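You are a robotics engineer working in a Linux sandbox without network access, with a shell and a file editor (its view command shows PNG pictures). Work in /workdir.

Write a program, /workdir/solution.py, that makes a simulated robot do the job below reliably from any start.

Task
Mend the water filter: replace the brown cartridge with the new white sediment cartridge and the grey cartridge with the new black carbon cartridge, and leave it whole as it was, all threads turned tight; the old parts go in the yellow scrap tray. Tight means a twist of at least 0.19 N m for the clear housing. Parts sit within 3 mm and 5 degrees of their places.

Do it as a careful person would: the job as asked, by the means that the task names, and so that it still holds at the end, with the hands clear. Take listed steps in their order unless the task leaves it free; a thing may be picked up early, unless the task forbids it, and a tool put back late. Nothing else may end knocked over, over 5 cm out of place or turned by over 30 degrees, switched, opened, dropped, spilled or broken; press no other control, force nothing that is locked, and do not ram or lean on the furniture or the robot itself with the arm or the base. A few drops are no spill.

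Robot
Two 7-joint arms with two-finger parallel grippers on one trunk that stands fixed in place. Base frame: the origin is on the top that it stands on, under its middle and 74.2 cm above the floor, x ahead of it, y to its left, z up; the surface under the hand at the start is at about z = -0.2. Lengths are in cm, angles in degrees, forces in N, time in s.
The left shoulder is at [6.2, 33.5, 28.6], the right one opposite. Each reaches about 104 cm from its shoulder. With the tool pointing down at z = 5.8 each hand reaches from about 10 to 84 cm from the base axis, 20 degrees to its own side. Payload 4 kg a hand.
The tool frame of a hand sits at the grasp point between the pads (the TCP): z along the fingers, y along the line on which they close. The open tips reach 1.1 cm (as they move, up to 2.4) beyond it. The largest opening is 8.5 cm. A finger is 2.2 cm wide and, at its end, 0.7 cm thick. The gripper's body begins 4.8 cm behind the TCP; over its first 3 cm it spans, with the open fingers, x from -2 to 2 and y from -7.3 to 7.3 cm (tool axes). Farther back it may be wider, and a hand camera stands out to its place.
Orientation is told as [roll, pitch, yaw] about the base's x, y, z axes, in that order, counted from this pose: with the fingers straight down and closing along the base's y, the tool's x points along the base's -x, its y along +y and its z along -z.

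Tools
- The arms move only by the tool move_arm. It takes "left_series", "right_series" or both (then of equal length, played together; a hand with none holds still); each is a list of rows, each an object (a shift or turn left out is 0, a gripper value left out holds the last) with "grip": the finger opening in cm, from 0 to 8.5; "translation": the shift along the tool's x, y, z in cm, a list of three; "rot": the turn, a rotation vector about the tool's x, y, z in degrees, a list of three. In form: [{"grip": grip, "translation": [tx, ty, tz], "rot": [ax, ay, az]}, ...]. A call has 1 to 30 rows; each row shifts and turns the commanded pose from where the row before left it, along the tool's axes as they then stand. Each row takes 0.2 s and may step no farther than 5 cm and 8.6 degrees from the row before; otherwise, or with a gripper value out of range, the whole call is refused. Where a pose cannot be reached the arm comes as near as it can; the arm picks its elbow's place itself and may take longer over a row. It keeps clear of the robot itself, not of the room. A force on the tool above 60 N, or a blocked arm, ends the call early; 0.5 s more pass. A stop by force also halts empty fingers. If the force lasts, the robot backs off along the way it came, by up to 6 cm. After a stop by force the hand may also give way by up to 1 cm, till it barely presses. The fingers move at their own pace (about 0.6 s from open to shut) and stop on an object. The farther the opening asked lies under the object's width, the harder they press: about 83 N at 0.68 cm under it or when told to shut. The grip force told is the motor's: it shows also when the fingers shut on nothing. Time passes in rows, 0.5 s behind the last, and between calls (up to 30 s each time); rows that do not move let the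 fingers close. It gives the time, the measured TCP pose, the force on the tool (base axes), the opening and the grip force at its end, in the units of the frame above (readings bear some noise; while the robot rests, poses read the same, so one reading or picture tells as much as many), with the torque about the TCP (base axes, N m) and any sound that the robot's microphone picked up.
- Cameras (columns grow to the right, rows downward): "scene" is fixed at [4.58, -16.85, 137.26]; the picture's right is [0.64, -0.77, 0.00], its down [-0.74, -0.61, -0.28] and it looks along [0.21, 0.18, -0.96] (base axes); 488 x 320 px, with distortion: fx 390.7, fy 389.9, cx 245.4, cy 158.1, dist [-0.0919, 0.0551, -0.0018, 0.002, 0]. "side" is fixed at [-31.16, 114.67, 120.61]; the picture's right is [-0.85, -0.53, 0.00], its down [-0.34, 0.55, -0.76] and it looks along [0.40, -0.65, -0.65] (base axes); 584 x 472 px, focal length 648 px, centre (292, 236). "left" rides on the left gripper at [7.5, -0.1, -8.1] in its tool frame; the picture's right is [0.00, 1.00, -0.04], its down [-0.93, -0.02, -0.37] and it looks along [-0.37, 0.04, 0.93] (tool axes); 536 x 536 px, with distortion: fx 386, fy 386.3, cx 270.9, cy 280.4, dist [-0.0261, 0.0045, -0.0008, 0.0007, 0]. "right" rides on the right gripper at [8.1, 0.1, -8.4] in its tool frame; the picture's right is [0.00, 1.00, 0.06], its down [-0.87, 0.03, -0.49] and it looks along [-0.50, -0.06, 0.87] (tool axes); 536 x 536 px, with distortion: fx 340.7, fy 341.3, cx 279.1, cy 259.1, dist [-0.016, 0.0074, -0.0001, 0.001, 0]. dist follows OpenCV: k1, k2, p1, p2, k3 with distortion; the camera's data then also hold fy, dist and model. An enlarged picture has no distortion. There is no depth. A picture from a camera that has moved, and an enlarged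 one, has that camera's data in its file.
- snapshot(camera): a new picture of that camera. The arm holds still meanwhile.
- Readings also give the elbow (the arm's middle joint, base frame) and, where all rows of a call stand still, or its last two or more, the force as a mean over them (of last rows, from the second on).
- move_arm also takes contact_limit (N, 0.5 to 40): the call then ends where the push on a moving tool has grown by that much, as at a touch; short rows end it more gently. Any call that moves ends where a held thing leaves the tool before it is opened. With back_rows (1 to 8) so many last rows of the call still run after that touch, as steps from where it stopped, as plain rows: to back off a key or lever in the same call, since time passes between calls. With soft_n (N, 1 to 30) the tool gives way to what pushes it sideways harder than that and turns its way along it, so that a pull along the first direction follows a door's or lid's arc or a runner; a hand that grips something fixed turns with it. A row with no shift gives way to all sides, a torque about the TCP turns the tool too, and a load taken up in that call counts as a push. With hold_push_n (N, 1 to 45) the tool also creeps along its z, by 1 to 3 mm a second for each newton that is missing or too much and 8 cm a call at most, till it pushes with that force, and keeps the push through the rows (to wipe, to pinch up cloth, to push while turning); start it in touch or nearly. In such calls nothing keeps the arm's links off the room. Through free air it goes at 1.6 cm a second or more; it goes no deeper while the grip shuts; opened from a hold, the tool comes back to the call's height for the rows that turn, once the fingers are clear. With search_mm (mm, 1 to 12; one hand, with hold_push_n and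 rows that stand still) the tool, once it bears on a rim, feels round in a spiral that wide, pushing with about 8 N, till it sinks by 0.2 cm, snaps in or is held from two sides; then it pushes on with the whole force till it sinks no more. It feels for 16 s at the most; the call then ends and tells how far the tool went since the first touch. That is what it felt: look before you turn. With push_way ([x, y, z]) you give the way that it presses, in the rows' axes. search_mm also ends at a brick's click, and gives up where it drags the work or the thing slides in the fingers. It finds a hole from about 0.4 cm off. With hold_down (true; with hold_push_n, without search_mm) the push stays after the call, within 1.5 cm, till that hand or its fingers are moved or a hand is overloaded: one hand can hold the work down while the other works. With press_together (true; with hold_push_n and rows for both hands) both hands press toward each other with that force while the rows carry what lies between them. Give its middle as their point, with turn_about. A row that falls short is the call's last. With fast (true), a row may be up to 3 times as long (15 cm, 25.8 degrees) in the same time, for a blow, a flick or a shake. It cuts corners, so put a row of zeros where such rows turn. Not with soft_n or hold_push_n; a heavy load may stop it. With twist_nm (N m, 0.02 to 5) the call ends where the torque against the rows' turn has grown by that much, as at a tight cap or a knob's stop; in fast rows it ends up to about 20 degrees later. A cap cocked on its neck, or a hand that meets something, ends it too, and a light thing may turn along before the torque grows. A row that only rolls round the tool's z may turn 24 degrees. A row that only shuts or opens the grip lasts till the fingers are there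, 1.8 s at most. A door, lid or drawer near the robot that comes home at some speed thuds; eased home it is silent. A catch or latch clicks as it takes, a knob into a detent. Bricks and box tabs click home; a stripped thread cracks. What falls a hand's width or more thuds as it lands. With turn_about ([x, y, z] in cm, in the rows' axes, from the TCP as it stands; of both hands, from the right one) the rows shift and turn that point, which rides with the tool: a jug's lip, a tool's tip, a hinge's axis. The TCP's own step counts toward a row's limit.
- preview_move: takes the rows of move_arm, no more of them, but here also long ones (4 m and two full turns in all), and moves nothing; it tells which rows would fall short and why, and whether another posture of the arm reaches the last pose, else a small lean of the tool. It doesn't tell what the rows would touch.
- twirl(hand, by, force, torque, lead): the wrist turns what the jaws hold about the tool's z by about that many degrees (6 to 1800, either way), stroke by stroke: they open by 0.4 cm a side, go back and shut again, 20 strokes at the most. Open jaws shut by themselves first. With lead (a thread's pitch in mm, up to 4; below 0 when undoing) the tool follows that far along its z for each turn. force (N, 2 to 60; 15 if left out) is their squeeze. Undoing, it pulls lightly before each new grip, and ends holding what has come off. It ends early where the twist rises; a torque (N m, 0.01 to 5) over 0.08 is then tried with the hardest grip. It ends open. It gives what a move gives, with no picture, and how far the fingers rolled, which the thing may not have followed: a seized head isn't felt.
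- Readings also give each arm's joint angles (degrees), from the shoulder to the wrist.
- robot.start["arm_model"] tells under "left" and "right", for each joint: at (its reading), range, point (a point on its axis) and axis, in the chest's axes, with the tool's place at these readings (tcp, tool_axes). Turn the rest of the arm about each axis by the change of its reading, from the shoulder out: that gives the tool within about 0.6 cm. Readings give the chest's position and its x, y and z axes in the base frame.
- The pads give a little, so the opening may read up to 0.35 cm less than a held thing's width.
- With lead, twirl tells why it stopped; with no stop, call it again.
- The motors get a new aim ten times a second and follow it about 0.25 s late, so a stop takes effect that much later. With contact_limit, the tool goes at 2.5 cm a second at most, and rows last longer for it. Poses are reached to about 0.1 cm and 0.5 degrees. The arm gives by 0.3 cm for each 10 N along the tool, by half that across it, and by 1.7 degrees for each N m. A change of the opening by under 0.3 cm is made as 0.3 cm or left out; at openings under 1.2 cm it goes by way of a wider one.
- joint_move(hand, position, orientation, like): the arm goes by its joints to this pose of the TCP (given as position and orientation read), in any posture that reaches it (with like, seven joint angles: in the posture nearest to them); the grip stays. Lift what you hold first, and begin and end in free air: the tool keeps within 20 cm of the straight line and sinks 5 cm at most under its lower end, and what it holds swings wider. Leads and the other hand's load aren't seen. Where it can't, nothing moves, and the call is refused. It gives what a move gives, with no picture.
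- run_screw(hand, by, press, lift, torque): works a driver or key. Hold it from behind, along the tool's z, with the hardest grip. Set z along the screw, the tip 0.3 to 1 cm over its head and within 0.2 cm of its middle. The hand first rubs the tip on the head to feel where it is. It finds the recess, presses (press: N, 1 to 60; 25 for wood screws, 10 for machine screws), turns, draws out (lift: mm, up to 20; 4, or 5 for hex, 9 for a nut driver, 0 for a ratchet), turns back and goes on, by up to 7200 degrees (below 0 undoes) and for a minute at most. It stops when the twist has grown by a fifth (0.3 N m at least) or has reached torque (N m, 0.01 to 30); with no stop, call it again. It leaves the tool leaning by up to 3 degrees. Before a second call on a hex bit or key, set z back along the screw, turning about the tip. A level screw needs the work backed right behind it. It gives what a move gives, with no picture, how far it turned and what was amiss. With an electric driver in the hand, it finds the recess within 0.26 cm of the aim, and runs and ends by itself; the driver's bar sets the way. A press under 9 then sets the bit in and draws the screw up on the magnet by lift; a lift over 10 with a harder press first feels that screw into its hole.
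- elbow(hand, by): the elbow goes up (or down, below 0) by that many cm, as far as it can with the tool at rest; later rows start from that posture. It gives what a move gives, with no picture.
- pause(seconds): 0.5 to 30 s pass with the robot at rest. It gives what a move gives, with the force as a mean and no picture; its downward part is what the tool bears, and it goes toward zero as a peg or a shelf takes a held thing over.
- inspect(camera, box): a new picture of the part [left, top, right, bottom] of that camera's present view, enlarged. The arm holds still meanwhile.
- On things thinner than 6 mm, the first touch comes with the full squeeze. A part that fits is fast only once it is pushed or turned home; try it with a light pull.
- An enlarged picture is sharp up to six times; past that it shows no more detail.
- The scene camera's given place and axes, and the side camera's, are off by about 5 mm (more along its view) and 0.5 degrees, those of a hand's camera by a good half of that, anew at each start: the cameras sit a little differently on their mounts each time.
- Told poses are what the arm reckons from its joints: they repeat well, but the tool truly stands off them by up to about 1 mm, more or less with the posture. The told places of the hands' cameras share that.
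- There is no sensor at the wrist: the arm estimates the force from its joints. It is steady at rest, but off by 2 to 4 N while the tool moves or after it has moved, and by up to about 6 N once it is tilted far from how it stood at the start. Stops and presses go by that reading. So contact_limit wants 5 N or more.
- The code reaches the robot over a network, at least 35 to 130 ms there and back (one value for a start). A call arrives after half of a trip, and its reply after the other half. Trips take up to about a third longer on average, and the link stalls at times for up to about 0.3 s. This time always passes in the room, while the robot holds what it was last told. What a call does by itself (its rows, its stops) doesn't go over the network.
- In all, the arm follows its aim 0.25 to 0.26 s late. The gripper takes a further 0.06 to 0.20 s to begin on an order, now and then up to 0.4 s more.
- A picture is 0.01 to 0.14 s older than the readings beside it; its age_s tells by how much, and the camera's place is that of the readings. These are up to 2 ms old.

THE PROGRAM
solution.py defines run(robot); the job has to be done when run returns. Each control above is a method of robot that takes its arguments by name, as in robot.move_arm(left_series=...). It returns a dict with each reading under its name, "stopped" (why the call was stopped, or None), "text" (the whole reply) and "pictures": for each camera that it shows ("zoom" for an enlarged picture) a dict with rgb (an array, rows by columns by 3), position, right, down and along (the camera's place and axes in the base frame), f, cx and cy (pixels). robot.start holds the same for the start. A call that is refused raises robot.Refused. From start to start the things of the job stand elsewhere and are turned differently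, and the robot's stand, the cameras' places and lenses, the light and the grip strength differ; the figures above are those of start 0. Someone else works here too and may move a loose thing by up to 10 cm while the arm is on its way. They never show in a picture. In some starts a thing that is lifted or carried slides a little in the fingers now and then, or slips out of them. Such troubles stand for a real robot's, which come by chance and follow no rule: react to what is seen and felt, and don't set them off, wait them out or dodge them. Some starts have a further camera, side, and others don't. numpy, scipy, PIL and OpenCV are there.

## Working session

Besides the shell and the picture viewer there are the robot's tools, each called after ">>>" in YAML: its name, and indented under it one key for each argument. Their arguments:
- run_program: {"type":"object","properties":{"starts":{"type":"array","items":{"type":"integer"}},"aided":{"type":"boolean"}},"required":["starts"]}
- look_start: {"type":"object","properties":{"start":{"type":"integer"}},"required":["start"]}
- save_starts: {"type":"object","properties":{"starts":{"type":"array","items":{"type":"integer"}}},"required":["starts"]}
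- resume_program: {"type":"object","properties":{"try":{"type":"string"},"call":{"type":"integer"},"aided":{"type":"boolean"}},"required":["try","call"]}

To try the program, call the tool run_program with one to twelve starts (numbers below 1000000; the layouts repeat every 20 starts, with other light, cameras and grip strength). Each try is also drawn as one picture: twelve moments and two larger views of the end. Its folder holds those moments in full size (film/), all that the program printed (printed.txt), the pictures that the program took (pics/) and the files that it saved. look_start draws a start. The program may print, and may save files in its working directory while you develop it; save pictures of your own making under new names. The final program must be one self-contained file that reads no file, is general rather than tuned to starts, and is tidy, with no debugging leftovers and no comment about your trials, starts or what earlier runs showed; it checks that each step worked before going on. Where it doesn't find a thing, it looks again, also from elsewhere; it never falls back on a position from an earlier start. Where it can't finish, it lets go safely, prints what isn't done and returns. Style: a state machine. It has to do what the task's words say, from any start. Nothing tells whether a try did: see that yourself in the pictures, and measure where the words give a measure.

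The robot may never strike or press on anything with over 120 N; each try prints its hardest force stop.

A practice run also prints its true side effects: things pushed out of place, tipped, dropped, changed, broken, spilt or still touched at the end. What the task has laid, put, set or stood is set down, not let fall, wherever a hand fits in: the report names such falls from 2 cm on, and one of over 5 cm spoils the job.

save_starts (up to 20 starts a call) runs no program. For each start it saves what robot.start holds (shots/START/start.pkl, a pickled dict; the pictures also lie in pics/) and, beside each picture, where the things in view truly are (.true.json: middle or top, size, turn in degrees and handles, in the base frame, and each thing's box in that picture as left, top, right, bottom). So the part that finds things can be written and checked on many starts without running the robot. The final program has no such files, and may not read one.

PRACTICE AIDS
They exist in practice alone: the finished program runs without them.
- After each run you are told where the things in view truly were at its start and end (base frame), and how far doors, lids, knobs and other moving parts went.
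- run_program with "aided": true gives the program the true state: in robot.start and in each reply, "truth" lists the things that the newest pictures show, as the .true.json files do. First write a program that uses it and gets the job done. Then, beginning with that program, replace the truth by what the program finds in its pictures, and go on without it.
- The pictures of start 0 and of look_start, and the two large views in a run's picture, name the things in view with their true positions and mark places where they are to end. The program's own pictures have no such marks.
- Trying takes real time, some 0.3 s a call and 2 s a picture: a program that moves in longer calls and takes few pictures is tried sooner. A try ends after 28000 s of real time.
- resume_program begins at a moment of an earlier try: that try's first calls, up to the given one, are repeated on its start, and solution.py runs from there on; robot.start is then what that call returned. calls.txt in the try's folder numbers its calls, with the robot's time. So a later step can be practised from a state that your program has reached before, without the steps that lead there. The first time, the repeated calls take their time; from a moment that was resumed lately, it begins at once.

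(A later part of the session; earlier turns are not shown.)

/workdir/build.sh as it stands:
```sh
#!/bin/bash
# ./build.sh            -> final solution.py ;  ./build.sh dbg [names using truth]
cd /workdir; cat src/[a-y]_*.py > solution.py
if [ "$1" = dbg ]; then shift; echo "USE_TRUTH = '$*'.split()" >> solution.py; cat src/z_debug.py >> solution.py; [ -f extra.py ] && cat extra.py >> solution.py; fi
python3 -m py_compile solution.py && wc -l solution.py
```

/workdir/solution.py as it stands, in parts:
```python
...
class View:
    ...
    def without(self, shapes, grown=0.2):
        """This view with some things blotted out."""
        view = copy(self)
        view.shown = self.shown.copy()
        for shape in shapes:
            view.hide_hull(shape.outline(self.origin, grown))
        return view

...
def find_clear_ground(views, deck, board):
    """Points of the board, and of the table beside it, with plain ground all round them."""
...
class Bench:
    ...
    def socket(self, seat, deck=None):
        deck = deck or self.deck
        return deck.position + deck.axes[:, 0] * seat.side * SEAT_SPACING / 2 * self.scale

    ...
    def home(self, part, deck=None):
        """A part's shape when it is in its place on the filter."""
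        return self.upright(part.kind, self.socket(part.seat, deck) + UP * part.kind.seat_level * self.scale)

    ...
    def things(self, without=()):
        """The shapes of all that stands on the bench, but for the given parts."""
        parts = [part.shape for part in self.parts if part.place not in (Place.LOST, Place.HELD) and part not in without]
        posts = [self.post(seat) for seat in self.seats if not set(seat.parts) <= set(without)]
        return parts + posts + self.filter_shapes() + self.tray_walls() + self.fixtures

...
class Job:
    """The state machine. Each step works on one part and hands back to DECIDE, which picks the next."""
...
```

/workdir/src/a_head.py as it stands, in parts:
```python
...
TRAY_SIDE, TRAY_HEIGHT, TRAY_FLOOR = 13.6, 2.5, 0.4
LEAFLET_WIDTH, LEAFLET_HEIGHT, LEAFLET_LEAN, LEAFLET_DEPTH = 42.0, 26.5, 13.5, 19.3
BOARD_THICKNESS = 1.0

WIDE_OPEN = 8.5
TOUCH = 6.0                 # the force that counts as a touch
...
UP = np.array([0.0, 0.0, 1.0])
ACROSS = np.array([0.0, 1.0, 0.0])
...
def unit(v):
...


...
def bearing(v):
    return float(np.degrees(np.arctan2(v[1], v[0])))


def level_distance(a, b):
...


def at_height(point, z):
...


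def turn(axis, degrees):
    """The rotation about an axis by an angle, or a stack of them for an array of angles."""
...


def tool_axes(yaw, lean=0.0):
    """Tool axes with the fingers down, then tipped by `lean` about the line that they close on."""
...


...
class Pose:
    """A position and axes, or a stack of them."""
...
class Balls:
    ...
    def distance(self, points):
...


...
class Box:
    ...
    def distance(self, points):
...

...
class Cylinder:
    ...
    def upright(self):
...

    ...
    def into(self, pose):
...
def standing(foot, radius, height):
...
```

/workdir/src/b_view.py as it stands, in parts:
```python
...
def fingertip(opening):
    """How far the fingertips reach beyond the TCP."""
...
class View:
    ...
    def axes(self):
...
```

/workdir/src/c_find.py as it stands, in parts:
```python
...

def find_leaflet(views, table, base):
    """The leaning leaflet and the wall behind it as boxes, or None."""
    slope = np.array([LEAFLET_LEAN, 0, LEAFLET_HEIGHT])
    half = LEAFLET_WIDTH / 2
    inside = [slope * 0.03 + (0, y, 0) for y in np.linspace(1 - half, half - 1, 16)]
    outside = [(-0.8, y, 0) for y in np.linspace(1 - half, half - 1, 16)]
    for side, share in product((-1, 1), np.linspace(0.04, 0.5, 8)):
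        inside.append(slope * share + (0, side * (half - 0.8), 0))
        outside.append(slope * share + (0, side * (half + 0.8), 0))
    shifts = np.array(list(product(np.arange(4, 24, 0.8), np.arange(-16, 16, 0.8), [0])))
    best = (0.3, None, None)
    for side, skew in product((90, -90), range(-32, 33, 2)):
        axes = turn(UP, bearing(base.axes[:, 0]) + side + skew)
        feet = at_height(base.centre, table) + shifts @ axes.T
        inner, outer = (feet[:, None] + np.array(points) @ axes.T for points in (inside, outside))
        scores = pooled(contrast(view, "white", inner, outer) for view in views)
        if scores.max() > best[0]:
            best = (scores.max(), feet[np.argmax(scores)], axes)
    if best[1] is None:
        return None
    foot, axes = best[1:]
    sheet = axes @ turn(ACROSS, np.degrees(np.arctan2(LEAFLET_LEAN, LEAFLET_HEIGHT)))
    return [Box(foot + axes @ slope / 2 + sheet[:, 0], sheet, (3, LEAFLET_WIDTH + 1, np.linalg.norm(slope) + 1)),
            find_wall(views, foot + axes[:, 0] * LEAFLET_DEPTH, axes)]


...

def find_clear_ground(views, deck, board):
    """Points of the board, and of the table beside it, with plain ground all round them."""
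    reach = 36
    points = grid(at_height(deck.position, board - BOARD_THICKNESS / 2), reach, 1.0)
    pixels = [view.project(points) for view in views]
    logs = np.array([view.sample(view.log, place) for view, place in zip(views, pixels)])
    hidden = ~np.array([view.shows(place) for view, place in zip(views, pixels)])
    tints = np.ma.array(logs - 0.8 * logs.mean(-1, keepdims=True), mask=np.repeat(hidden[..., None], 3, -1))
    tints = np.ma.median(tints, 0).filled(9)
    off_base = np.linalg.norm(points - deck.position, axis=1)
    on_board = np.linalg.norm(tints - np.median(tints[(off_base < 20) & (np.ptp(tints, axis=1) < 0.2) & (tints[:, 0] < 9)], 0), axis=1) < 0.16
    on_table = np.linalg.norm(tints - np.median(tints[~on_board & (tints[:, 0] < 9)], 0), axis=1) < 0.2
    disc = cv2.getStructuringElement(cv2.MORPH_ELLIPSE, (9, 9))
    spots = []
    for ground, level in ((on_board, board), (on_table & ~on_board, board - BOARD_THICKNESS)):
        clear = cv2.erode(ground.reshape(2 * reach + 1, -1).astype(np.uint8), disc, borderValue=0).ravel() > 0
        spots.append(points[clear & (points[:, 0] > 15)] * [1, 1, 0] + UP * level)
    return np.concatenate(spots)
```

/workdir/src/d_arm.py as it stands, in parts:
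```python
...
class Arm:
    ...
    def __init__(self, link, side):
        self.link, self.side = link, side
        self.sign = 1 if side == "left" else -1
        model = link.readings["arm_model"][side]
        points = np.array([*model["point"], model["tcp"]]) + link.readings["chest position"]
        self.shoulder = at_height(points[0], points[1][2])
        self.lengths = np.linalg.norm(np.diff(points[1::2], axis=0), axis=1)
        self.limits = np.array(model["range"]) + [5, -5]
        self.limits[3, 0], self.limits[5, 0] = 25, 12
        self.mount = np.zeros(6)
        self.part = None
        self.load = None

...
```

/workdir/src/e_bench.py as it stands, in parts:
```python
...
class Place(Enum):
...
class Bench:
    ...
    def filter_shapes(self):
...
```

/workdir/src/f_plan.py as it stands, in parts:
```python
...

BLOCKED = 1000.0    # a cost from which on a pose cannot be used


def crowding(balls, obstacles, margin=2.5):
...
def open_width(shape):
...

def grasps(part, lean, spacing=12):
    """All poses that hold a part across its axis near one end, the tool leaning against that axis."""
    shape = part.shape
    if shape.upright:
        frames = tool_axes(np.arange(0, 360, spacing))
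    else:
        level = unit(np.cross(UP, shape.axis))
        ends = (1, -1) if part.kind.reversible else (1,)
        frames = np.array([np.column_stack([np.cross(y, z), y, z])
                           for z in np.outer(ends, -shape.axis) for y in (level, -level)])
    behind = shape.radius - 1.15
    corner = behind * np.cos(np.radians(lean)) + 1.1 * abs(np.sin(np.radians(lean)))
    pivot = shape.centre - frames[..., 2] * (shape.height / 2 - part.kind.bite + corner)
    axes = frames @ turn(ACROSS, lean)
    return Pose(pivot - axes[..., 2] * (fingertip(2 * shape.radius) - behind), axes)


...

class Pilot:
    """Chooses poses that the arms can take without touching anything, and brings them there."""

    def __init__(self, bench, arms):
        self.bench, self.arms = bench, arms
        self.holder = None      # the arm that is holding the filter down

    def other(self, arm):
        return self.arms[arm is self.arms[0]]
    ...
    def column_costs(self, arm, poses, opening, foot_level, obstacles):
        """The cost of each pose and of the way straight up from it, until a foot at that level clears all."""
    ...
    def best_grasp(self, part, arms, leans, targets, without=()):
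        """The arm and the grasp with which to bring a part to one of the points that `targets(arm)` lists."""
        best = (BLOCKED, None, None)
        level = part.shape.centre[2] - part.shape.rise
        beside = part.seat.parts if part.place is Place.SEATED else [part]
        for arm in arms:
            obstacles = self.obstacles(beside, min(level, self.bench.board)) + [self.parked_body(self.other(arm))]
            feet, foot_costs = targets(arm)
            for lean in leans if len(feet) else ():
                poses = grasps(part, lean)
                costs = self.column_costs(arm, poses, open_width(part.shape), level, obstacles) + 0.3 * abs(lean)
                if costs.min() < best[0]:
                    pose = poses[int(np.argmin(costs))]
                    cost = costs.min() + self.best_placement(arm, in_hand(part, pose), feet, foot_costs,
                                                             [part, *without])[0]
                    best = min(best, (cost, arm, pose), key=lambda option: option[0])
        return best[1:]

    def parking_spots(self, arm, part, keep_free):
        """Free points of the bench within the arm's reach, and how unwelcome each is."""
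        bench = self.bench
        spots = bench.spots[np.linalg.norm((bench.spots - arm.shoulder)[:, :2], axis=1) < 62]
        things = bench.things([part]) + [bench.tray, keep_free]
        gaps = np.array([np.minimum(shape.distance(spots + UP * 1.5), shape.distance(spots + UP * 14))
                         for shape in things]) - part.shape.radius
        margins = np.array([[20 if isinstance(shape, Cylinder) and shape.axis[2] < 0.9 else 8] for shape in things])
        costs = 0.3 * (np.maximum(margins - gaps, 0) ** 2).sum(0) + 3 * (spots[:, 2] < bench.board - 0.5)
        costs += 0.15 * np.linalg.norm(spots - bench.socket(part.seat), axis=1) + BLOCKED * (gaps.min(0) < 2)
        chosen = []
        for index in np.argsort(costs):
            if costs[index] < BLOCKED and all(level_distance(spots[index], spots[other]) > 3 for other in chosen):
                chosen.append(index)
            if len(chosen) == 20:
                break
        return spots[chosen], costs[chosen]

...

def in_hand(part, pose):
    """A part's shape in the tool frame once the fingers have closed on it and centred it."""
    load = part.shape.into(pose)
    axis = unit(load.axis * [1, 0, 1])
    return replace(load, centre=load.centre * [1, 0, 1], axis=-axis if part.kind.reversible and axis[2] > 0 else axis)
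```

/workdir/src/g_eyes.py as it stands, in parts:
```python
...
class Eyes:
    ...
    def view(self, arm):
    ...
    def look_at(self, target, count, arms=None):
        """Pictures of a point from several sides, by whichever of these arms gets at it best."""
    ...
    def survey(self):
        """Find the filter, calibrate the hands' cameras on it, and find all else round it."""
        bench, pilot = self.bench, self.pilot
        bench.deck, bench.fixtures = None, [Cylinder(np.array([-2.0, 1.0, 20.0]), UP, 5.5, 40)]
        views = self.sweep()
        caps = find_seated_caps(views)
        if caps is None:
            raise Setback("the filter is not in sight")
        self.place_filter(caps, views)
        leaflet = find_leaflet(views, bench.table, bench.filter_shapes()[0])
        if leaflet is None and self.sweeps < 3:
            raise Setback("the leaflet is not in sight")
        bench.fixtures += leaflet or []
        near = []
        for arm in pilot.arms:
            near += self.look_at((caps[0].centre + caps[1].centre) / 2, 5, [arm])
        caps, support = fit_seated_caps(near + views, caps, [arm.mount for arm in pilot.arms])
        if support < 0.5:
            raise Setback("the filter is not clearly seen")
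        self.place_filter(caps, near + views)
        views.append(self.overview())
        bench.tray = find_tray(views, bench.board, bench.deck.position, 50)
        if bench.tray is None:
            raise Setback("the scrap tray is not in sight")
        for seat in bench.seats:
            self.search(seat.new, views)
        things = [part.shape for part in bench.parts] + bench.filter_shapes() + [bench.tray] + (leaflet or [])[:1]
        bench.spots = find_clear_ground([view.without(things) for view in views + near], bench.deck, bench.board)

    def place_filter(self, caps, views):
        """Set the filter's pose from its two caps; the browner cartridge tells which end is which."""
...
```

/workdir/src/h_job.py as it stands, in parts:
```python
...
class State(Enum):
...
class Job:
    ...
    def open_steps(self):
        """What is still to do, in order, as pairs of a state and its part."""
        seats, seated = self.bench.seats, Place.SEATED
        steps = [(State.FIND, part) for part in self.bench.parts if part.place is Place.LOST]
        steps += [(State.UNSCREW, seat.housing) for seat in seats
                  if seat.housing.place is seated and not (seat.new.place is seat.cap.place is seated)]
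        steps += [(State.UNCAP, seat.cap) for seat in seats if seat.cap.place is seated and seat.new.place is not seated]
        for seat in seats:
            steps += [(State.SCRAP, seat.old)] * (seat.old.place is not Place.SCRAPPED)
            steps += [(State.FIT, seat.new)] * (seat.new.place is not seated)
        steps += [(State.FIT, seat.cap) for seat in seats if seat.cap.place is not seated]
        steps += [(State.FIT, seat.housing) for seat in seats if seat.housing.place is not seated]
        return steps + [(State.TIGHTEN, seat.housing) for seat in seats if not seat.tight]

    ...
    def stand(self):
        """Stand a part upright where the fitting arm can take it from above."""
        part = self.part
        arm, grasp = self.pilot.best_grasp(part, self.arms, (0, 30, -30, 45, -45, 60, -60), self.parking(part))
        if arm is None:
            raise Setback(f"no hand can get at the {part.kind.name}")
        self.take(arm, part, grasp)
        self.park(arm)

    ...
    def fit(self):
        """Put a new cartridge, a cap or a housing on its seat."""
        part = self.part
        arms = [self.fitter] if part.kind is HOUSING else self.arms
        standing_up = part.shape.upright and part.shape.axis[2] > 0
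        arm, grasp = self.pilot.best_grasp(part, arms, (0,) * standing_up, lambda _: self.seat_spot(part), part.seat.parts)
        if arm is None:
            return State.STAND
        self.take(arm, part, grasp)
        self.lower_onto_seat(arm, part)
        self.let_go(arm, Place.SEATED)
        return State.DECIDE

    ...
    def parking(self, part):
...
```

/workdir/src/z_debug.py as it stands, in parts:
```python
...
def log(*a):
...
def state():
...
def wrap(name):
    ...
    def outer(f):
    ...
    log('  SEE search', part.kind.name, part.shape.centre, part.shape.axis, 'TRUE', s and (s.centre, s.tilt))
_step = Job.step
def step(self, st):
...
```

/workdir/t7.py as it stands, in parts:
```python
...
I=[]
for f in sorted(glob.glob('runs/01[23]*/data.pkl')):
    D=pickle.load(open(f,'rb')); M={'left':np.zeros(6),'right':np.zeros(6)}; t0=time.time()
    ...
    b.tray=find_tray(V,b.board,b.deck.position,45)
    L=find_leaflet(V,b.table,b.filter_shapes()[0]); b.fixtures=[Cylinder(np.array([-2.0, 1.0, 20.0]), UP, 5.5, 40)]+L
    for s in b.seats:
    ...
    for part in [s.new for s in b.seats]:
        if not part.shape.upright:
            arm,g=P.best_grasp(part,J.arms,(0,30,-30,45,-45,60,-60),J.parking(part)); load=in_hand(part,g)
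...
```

View /workdir/view/a.png

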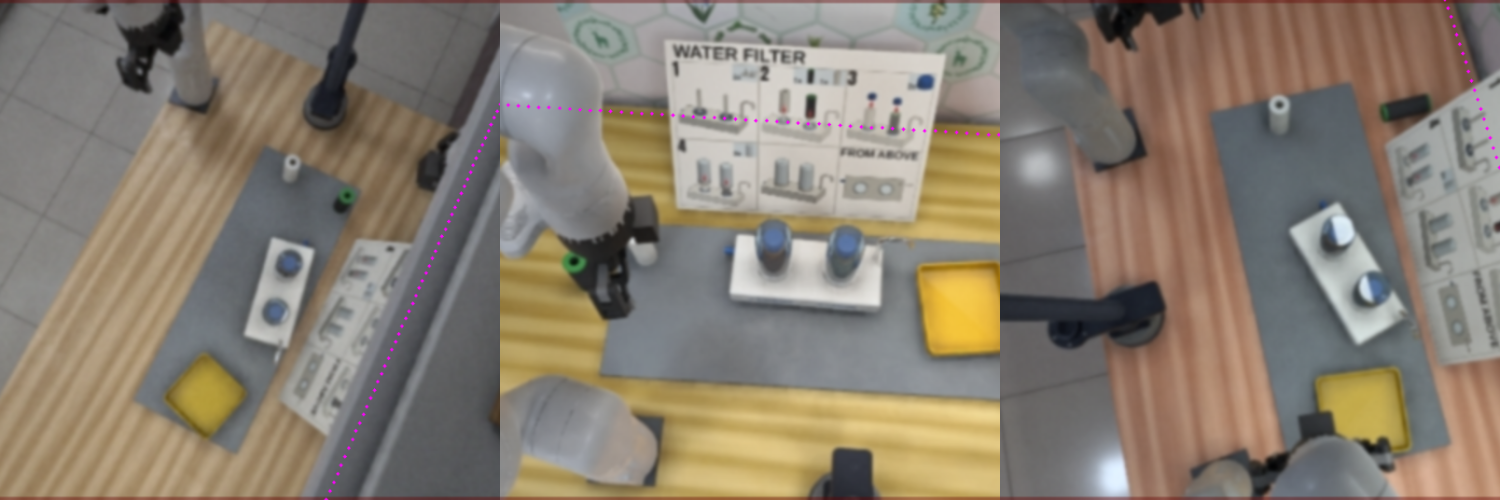

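```bash
cd /workdir && python3 - <<'E'
s=open('src/c_find.py').read()
a=s.index("    return [Box(foot + axes @ slope"); b=s.index("def find_clear_ground")
s=s[:a]+'''    wall = max(LEAFLET_DEPTH, *((shoulder - foot) @ axes[:, 0] + 9.5 for shoulder in shoulders))
    return [Box(foot + axes @ slope / 2 + sheet[:, 0], sheet, (3, LEAFLET_WIDTH + 1, np.linalg.norm(slope) + 1)),
            Box(foot + axes[:, 0] * (wall + 20), axes, (40, 300, 300))]


'''+s[b:]
s=s.replace("def find_leaflet(views, table, base):","def find_leaflet(views, table, deck, shoulders):").replace("bearing(base.axes[:, 0])","bearing(deck.axes[:, 0])").replace("at_height(base.centre, table)","at_height(deck.position, table)")
open('src/c_find.py','w').write(s)
s=open('src/a_head.py').read().replace("13.5, 19.3","13.5, 20.5"); open('src/a_head.py','w').write(s)
s=open('src/g_eyes.py').read().replace("find_leaflet(views, bench.table, bench.filter_shapes()[0])","find_leaflet(views, bench.table, bench.deck, [arm.shoulder for arm in pilot.arms])"); open('src/g_eyes.py','w').write(s)
s=open('t7.py').read().replace("find_leaflet(V,b.table,b.filter_shapes()[0])","find_leaflet(V,b.table,b.deck,[a.shoulder for a in J.arms])"); open('t7.py','w').write(s)
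E
python3 t7.py | sed 's/array//g'
```

```text
start10/ brace [1000, 7] [  12.   54.    0.   93.  -61.   61. -109.] rest [([29., 25.]), ([ 20., -53.])] spots 1138 4 8 5 12 Tr0/20 Fl Tr5/20 Fl 0.4 1.2
start4/d brace [13, 14] [ 79.  41.   0. 123.  59.  49.  91.] rest [([20., 53.]), ([ 20., -53.])] spots 435 3 8 18 20 Tl0/0 Fl Tl0/0 Fl 0.4 1.2Traceback (most recent call last):
  File "/workdir/t7.py", line 24, in <module>
    arm,g=P.best_grasp(part,J.arms,(0,30,-30,45,-45,60,-60),J.parking(part)); load=in_hand(part,g)
                                                                                   ~~~~~~~^^^^^^^^
  File "/workdir/src/f_plan.py", line 216, in in_hand
    load = part.shape.into(pose)
  File "/workdir/src/a_head.py", line 194, in into
    return replace(self, centre=(self.centre - pose.position) @ pose.axes, axis=self.axis @ pose.axes)
                                               ^^^^^^^^^^^^^
AttributeError: 'NoneType' object has no attribute 'position'
```

```bash
cd /workdir && sed -e "s#runs/01\[23\]\*#runs/012_start7#" -e "s#^        if not part.shape.upright:#        if not part.shape.upright:\n            for a in J.arms:\n                for l in (30,45,60,-30,-45,-60): print(l); why(J,a,grasps(part,l),open_width(part.shape),P.obstacles([part],part.shape.centre[2]-part.shape.rise)+[P.parked_body(P.other(a))],(0,),1)#" t7.py > t7b.py; python3 t7b.py 2>&1 | head -24 | paste - -
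```

```text
30	    left rise 0 [ 22.  65.   0. 138. 166.  82.  -6.] True gap -3.40 Box [ -0.    -0.   -50.57] ball 22
45	    left rise 0 [ 20.  50.   0. 133. 167.  48.  -1.] True gap -0.51 Cylinder [36.8 25.1  4.8] ball 8
60	    left rise 0 [ 17.  42.   0. 121. 157.  14.  13.] True gap -0.38 Box [58.87 -7.25 12.5 ] ball 14
-30	    left rise 0 [ 22.  65.   0. 138. 166.  82. 174.] False gap -1.44 Cylinder [36.8 25.1  4.8] ball 20
-45	    left rise 0 [ 20.  50.   0. 133. 167.  48. 179.] False gap -0.07 Box [58.87 -7.25 12.5 ] ball 5
-60	    left rise 0 [  17.   42.    0.  121.  157.   14. -167.] True gap -0.38 Box [58.87 -7.25 12.5 ] ball 5
30	    right rise 0 [67. 73.  0. 66. 80. 57. 49.] True gap -3.40 Box [ -0.    -0.   -50.57] ball 22
45	    right rise 0 [63. 67.  0. 63. 61. 49. 70.] True gap -0.51 Cylinder [36.8 25.1  4.8] ball 8
60	    right rise 0 [57. 66.  0. 55. 35. 50. 96.] True gap -0.38 Box [58.87 -7.25 12.5 ] ball 14
-30	    right rise 0 [  67.   73.    0.   66.   80.   57. -131.] True gap -1.44 Cylinder [36.8 25.1  4.8] ball 20
-45	    right rise 0 [  63.   67.    0.   63.   61.   49. -110.] True gap -0.07 Box [58.87 -7.25 12.5 ] ball 5
-60	    right rise 0 [ 57.  66.   0.  55.  35.  50. -84.] True gap -0.38 Box [58.87 -7.25 12.5 ] ball 5
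```

```bash
cd /workdir && python3 - <<'E'
s=open('src/f_plan.py').read()
a=s.index("def grasps("); b=s.index("class Pilot")
s=s[:a]+'''def grasps(part, lean, skew=0):
    """All poses that hold a part across its axis near one end, the tool leaning against that axis.

    With a skew they are turned about the vertical; a lying part then swivels into the closing fingers.
    """
    shape = part.shape
    if shape.upright:
        frames = tool_axes(np.arange(0, 360, 12))
    else:
        level = unit(np.cross(UP, shape.axis))
        ends = (1, -1) if part.kind.reversible else (1,)
        frames = np.array([np.column_stack([np.cross(y, z), y, z])
                           for z in np.outer(ends, -shape.axis) for y in (level, -level)])
    behind = shape.radius - 1.15
    corner = behind * np.cos(np.radians(lean)) + 1.1 * abs(np.sin(np.radians(lean)))
    pivot = shape.centre - frames[..., 2] * (shape.height / 2 - part.kind.bite + corner)
    axes = turn(UP, skew) @ frames @ turn(ACROSS, lean)
    return Pose(pivot - axes[..., 2] * (fingertip(2 * shape.radius) - behind), axes)


def in_hand(part, pose):
    """A part's shape in the tool frame once the fingers have closed on it and centred it."""
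    load = part.shape.into(pose)
    axis = unit(load.axis * [1, 0, 1])
    if part.kind.reversible and axis @ (load.centre - UP * fingertip(2 * load.radius) / 2) > 0:
        axis = -axis
    return replace(load, centre=load.centre * [1, 0, 1], axis=axis)


def standing_lean(load):
    """The lean of the tool at which a held part stands upright."""
    return float(np.degrees(np.arctan2(load.axis[0], -load.axis[2])))


def placements(load, feet):
    """Poses that stand a held part on each of these points, or lay it there if it cannot be stood up."""
    lean = standing_lean(load)
    if abs(lean) > STEEPEST_LEAN:
        lean -= 90 * np.sign(lean)
    axes = tool_axes(np.arange(0, 360, 15), lean)
    centres = np.asarray(feet) + UP * replace(load, axis=axes[0] @ load.axis).rise
    return Pose((centres[:, None] - axes @ load.centre).reshape(-1, 3), np.tile(axes, (len(centres), 1, 1)))


'''+s[b:s.index("def in_hand(")]
s=s.replace('''BLOCKED = 1000.0    # a cost from which on a pose cannot be used
''','''BLOCKED = 1000.0    # a cost from which on a pose cannot be used
STEEPEST_LEAN = 70
''')
s=s.replace('''            for lean in leans if len(feet) else ():
                poses = grasps(part, lean)
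                costs = self.column_costs(arm, poses, open_width(part.shape), level, obstacles) + 0.3 * abs(lean)
''','''            for lean, skew in product(leans if len(feet) else (), (0,) if part.shape.upright else (0, 14, -14)):
                poses = grasps(part, lean, skew)
                costs = self.column_costs(arm, poses, open_width(part.shape), level, obstacles) + 0.4 * abs(skew)
                costs += 0.3 * abs(lean) if part.shape.upright else 60 * (abs(lean) > STEEPEST_LEAN)
''')
open('src/f_plan.py','w').write(s)
s=open('src/h_job.py').read()
s=s.replace('''        arm, grasp = self.pilot.best_grasp(part, self.arms, (0, 30, -30, 45, -45, 60, -60), self.parking(part))''','''        leans = (0, 45, -45, 35, -35, 25, -25, 60, -60, 90, -90, 120, -120)
        arm, grasp = self.pilot.best_grasp(part, self.arms, leans, self.parking(part))''')
s=s.replace('''        steps += [(State.UNSCREW''','''        steps += [(State.STAND, part) for part in self.bench.parts if part.place is Place.LOOSE and part.shape.axis[2] < 0.9]
        steps += [(State.UNSCREW''')
s=s.replace('''        standing_up = part.shape.upright and part.shape.axis[2] > 0
''','').replace("(0,) * standing_up","(0,)")
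open('src/h_job.py','w').write(s)
s=open('t7.py').read().replace("(0,30,-30,45,-45,60,-60)","(0, 45, -45, 35, -35, 25, -25, 60, -60, 90, -90, 120, -120)"); open('t7.py','w').write(s)
E
python3 t7.py | sed 's/array//g;s/rest.*spots//'
```

```text
start10/ brace [1000, 7] [  12.   54.    0.   93.  -61.   61. -109.]  1138 4 8 5 12 Tr0/20 Fl Tr5/20 Fl 0.4 1.2
start4/d brace [13, 14] [ 79.  41.   0. 123.  59.  49.  91.]  435 3 8 18 20 Tl0/0 Fl Tl0/0 Fl 0.4 1.1
start7/d brace [13, 14] [ 82.  56.   0.  90.  51.  68. 105.]  608 STANDr4/45 5 8 7 9 Tl0/0 Fr Tr0/0 Fr 0.5 1.7
start9/d brace [6, 6] [ 79.  51.   0. 101.  50.  65.  98.]  618 STANDr3/30 7 15 10 16 Tl0/0 Fr Tr0/0 Fl 0.5 1.5
start100 brace [6, 7] [ 82.  50.   0. 108.  55.  61.  93.]  557 3 9 5 13 Tl0/0 Fl Tl0/0 Fl 0.5 1.2
start101 brace [11, 17] [ 79.  44.   0. 136. 138.  50. -70.]  584 3 6 12 12 Tr1/0 Fr Tr3/0 Fr 0.4 1.1
start102 brace [5, 4] [ 77.  48.   0. 117.  65.  55.  88.]  702 4 7 6 11 Tr0/0 Fl Tr1/0 Fr 0.5 1.4
start105 brace [10, 10] [ 84.  46.   0. 105.  48.  58. 102.]  566 3 8 8 11 Tl0/0 Fr Tl6/0 FNone 0.4 1.1
start106 brace [6, 6] [ 80.  50.   0. 107.  55.  61.  95.]  551 STANDr7/30 7 11 8 10 Tl0/0 Fr Tl0/0 Fr 0.5 2.0
start111 brace [3, 5] [ 84.  51.   0. 101.  57.  62. 101.]  504 4 14 7 21 Tr1/0 Fl Tr1/20 Fr 0.4 1.0
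start114 brace [1000, 8] [83. 54.  0. 92. 39. 75. 98.]  434 3 11 12 14 Tl0/0 Fl Tr1/0 Fr 0.5 1.1
start115 brace [4, 4] [ 76.  46.   0. 125.  88.  50.  81.]  579 4 8 10 17 Tl0/0 Fr Tr0/0 Fl 0.5 1.3
start116 brace [8, 1000] [ 80.  48.   0. 128. 134.  47. -66.]  401 5 7 7 12 Tr1/0 Fl Tr4/0 Fr 0.4 1.2
start130 brace [1000, 10] [  13.   55.    0.   89.  -58.   63. -110.]  1180 3 8 5 12 Tr0/20 Fl Tr3/20 Fl 0.4 1.2
```

View /workdir/view/a.png

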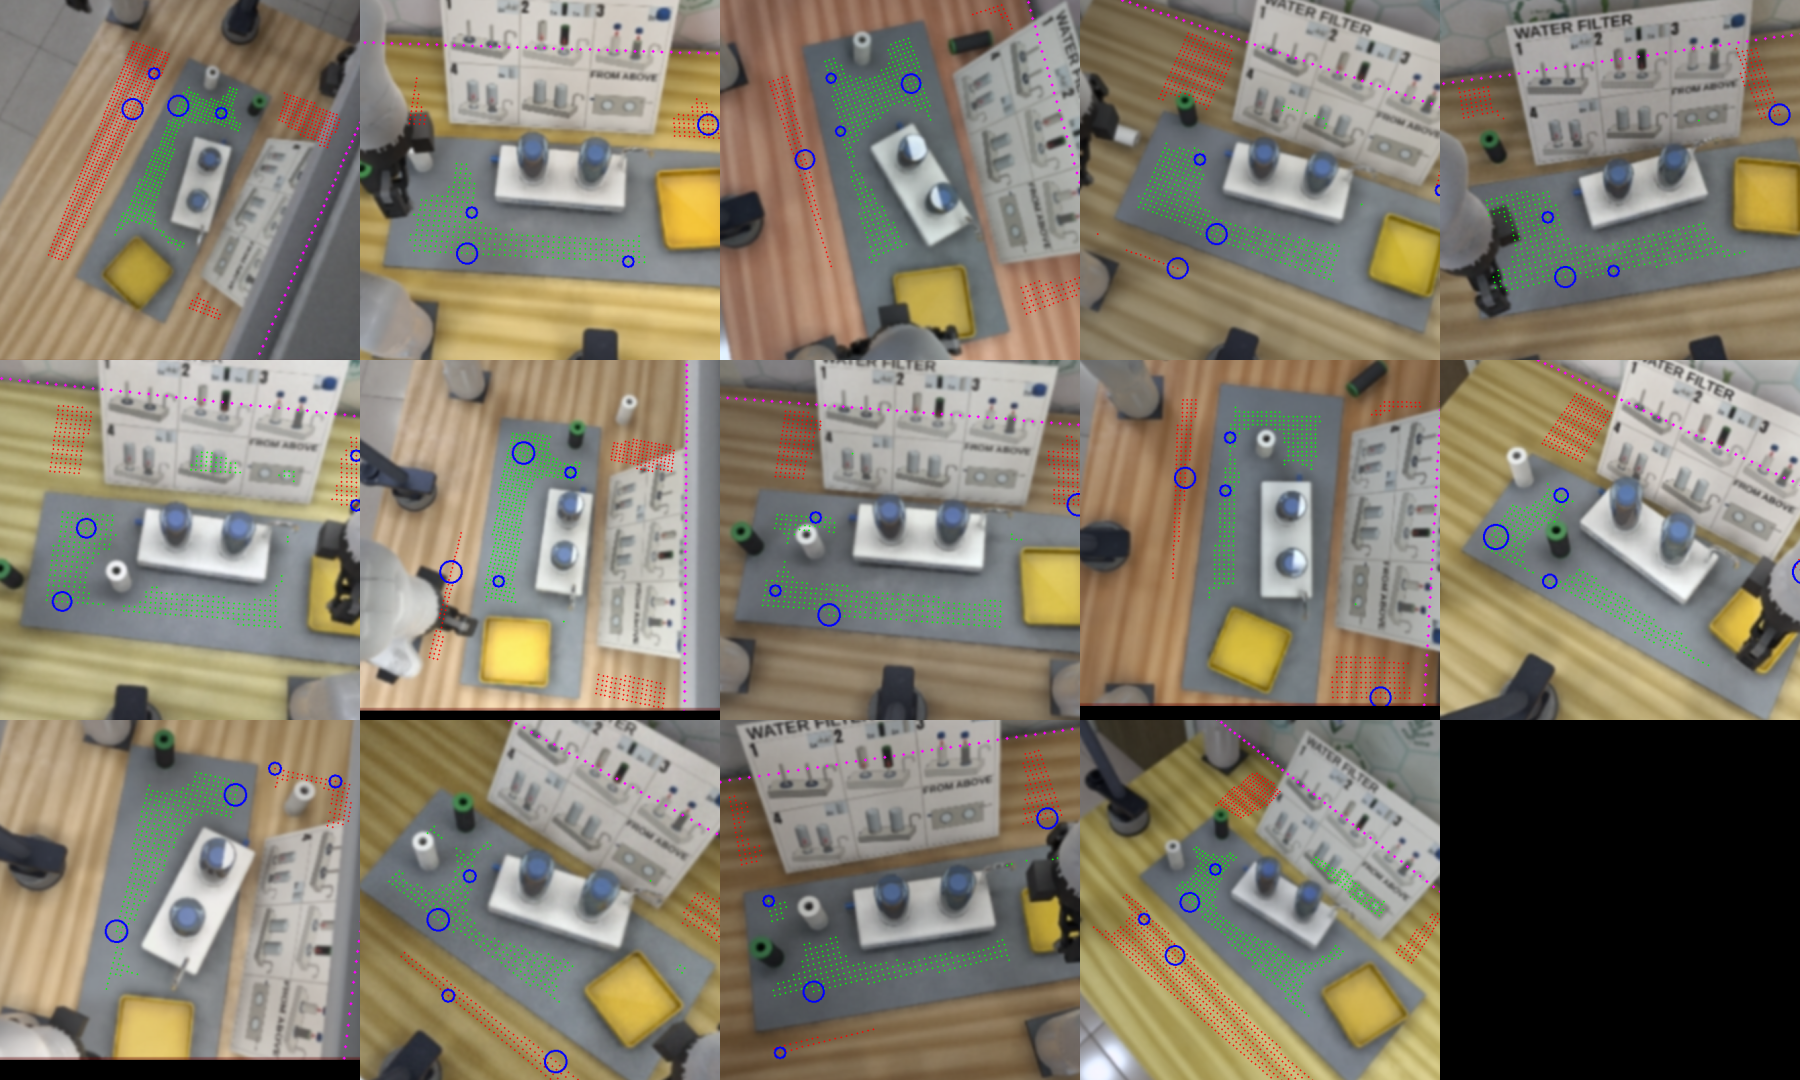

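```bash
cd /workdir && python3 - <<'E'
s=open('src/f_plan.py').read()
a=s.index("        things = bench.things([part]) + [bench.tray, keep_free]"); b=s.index("        chosen = []")
s=s[:a]+'''        margins = [(shape, 5) for shape in bench.filter_shapes()] + [(shape, 9) for shape in bench.fixtures]
        margins += [(bench.tray, 6), (keep_free, 3)] + [(bench.home(seat.housing), 8) for seat in bench.seats]
        margins += [(other.shape, 8 if other.shape.axis[2] > 0.9 else 20) for other in bench.parts
                    if other is not part and other.place is Place.LOOSE]
        costs = 0.2 * np.linalg.norm(spots - bench.socket(part.seat), axis=1) + 3 * (spots[:, 2] < bench.board - 0.5)
        for shape, margin in margins:
            gap = np.minimum(shape.distance(spots + UP * 1.5), shape.distance(spots + UP * 14)) - part.shape.radius
            costs += 0.4 * np.maximum(margin - gap, 0) ** 2 + BLOCKED * (gap < 1.5)
'''+s[b:]
s=s.replace('''                if costs.min() < best[0]:
                    pose = poses''','''                costs += 0.1 * level_distance(arm.shoulder, part.shape.centre)
                if costs.min() < best[0]:
                    pose = poses''')
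open('src/f_plan.py','w').write(s)
s=open('src/d_arm.py').read()
s=s.replace('''        self.limits = np.array(model["range"]) + [5, -5]
''','''        self.limits = np.array(model["range"]) + np.outer([5, 5, 5, 1.5, 5, 3, 8], [1, -1])
''')
open('src/d_arm.py','w').write(s)
s=open('src/g_eyes.py').read()
s=s.replace('''        bench.deck, bench.fixtures = None, [Cylinder(np.array([-2.0, 1.0, 20.0]), UP, 5.5, 40)]
''','''        bench.deck = None
        bench.fixtures = [standing(MAST_FOOT, 5.5, 40)] + [standing(at_height(arm.shoulder, 0), 6, 18) for arm in pilot.arms]
''')
s=s.replace('''        bench.spots = find_clear_ground([view.without(things) for view in views + near], bench.deck, bench.board)
''','''        spots = find_clear_ground([view.without(things) for view in views + near], bench.deck, bench.board)
        bench.spots = spots[leaflet[1].distance(spots) > LEAFLET_DEPTH - 3] if leaflet else spots
''')
open('src/g_eyes.py','w').write(s)
s=open('src/a_head.py').read().replace("BOARD_THICKNESS = 1.0\n","BOARD_THICKNESS = 1.0\nMAST_FOOT = np.array([-2.0, 0.0, 0.0])\n"); open('src/a_head.py','w').write(s)
s=open('src/z_debug.py').read()
s=s.replace("_step = Job.step","""@wrap('check_result')
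def _(self, real):
    n = len(DBG['views']); before = state()
    try:
        if real: real()
        else: self.look_at(self.bench.deck.position + UP * 5, 2); self.look_at(self.bench.tray.centre, 2)
    finally: REC.append(dict(what='check', views=DBG['views'][n:], state=before))
_step = Job.step""")
open('src/z_debug.py','w').write(s)
E
./build.sh dbg
```

```text
1705 solution.py
```

>>> run_program:
  starts: [0,7]
  aided: true

```text
start 0: the program ran to its end; ended at 1231 s after 542 calls; force stops 0; side effects: none; picture: runs/014_start0/film.png
truly, at the start (base frame, cm): white sediment cartridge middle [32.7, 34.4, 5.2], turned -34.0 degrees; black carbon cartridge middle [51.3, 29.2, 4.2], turned -144.0 degrees; blue end cap middle [36.8, 7.7, 14.2], turned -87.0 degrees; clear housing middle [36.8, 7.7, 10.5], turned 164.0 degrees; blue end cap middle [37.3, -2.5, 14.2], turned -87.0 degrees; clear housing middle [37.3, -2.5, 10.4], turned -18.0 degrees; brown cartridge middle [36.8, 7.7, 8.9], turned -87.0 degrees; grey cartridge middle [37.3, -2.5, 8.9], turned -87.0 degrees; scrap top [30.2, -20.8, 1.2], turned 71.0 degrees; water filter leaflet middle [55.3, 0.5, 13.1], turned -94.0 degrees; water filter base middle [37.1, 1.5, 7.7], turned -87.0 degrees; yellow scrap tray middle [30.2, -20.8, 2.0], turned 71.0 degrees; grey board middle [30.7, 3.5, 0.3], turned -94.0 degrees
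truly, at the end (base frame, cm): white sediment cartridge middle [37.8, 7.7, 8.9], turned -81.0 degrees; black carbon cartridge middle [38.2, -2.5, 8.9], turned 105.0 degrees; blue end cap middle [37.8, 7.8, 14.2], turned -114.0 degrees; clear housing middle [37.8, 7.8, 10.3], turned 107.0 degrees; blue end cap middle [38.2, -2.4, 14.2], turned -104.0 degrees; clear housing middle [38.1, -3.1, 11.2], turned 152.0 degrees; brown cartridge middle [26.4, -22.2, 5.6], turned -124.0 degrees; grey cartridge middle [36.3, -19.1, 5.6], turned -146.0 degrees; scrap top [30.6, -20.4, 1.2], turned 72.0 degrees
TIGHTEN: the housing stopped without being tight
TIGHTEN: the housing stopped without being tight
TIGHTEN: the housing stopped without being tight
TIGHTEN: the housing stopped without being tight
TIGHTEN: the housing stopped without being tight
TIGHTEN: the housing stopped without being tight
TIGHTEN: the housing stopped without being tight
Not done: tighten the clear housing, tighten the clear housing
real 2399 calls 542

start 7: the program ran to its end; ended at 215 s after 100 calls; force stops 0; side effects: none; picture: runs/014_start7/film.png
truly, at the start (base frame, cm): white sediment cartridge middle [36.8, 25.1, 4.8], turned -82.0 degrees; black carbon cartridge middle [60.4, 20.0, 1.1], turned 84.0 degrees; blue end cap middle [37.4, -0.8, 14.1], turned -80.0 degrees; clear housing middle [37.4, -0.8, 10.1], turned -10.0 degrees; blue end cap middle [39.2, -11.1, 14.1], turned -80.0 degrees; clear housing middle [39.2, -11.1, 10.2], turned 52.0 degrees; brown cartridge middle [37.4, -0.8, 8.6], turned -80.0 degrees; grey cartridge middle [39.2, -11.1, 8.6], turned -80.0 degrees; scrap top [32.2, -29.3, 0.7], turned 77.0 degrees; water filter leaflet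 middle [60.7, -7.4, 12.6], turned -99.0 degrees; water filter base middle [38.5, -7.0, 7.4], turned -80.0 degrees; yellow scrap tray middle [32.2, -29.3, 1.5], turned 77.0 degrees; grey board middle [35.0, -3.7, -0.2], turned -97.0 degrees
truly, at the end (base frame, cm): white sediment cartridge middle [36.8, 25.1, 4.8], turned -82.0 degrees; black carbon cartridge middle [39.0, 10.5, 3.9], turned -165.0 degrees; blue end cap middle [37.4, -0.8, 14.1], turned -80.0 degrees; clear housing middle [37.4, -0.8, 10.1], turned -10.0 degrees; blue end cap middle [39.2, -11.1, 14.1], turned -80.0 degrees; clear housing middle [39.2, -11.1, 10.2], turned 52.0 degrees; brown cartridge middle [37.4, -0.8, 8.6], turned -80.0 degrees; grey cartridge middle [39.2, -11.1, 8.6], turned -80.0 degrees; scrap top [32.2, -29.3, 0.7], turned 77.0 degrees; yellow scrap tray middle [32.2, -29.3, 1.5], turned 77.0 degrees
STAND: the black carbon cartridge slipped out of the fingers
STAND: the robot refused a call (it found no way there; nothing moved)
RECOVER: the robot refused a call (it found no way there; nothing moved)
RECOVER: the robot refused a call (it found no way there; nothing moved)
RECOVER: the robot refused a call (it found no way there; nothing moved)
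RECOVER: the robot refused a call (it found no way there; nothing moved)
RECOVER: the robot refused a call (it found no way there; nothing moved)
RECOVER: the robot refused a call (it found no way there; nothing moved)
RECOVER: the robot refused a call (it found no way there; nothing moved)
RECOVER: the robot refused a call (it found no way there; nothing moved)
RECOVER: the robot refused a call (it found no way there; nothing moved)
RECOVER: the robot refused a call (it found no way there; nothing moved)
RECOVER: the robot refused a call (it found no way there; nothing moved)
RECOVER: the robot refused a call (it found no way there; nothing moved)
RECOVER: the robot refused a call (it found no way there; nothing moved)
RECOVER: the robot refused a call (it found no way there; nothing moved)
RECOVER: the robot refused a call (it found no way there; nothing moved)
RECOVER: the robot refused a call (it found no way there; nothing moved)
RECOVER: the robot refused a call (it found no way there; nothing moved)
RECOVER: the robot refused a call (it found no way there; nothing moved)
RECOVER: the robot refused a call (it found no way there; nothing moved)
RECOVER: the robot refused a call (it found no way there; nothing moved)
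Not done: stand the black carbon cartridge, unscrew the clear housing, unscrew the clear housing, uncap the blue end cap, uncap the blue end cap, scrap the brown cartridge, fit the white sediment cartridge, scrap the grey cartridge, fit the black carbon cartridge, tighten the clear housing, tighten the clear housing
real 168 calls 79
```

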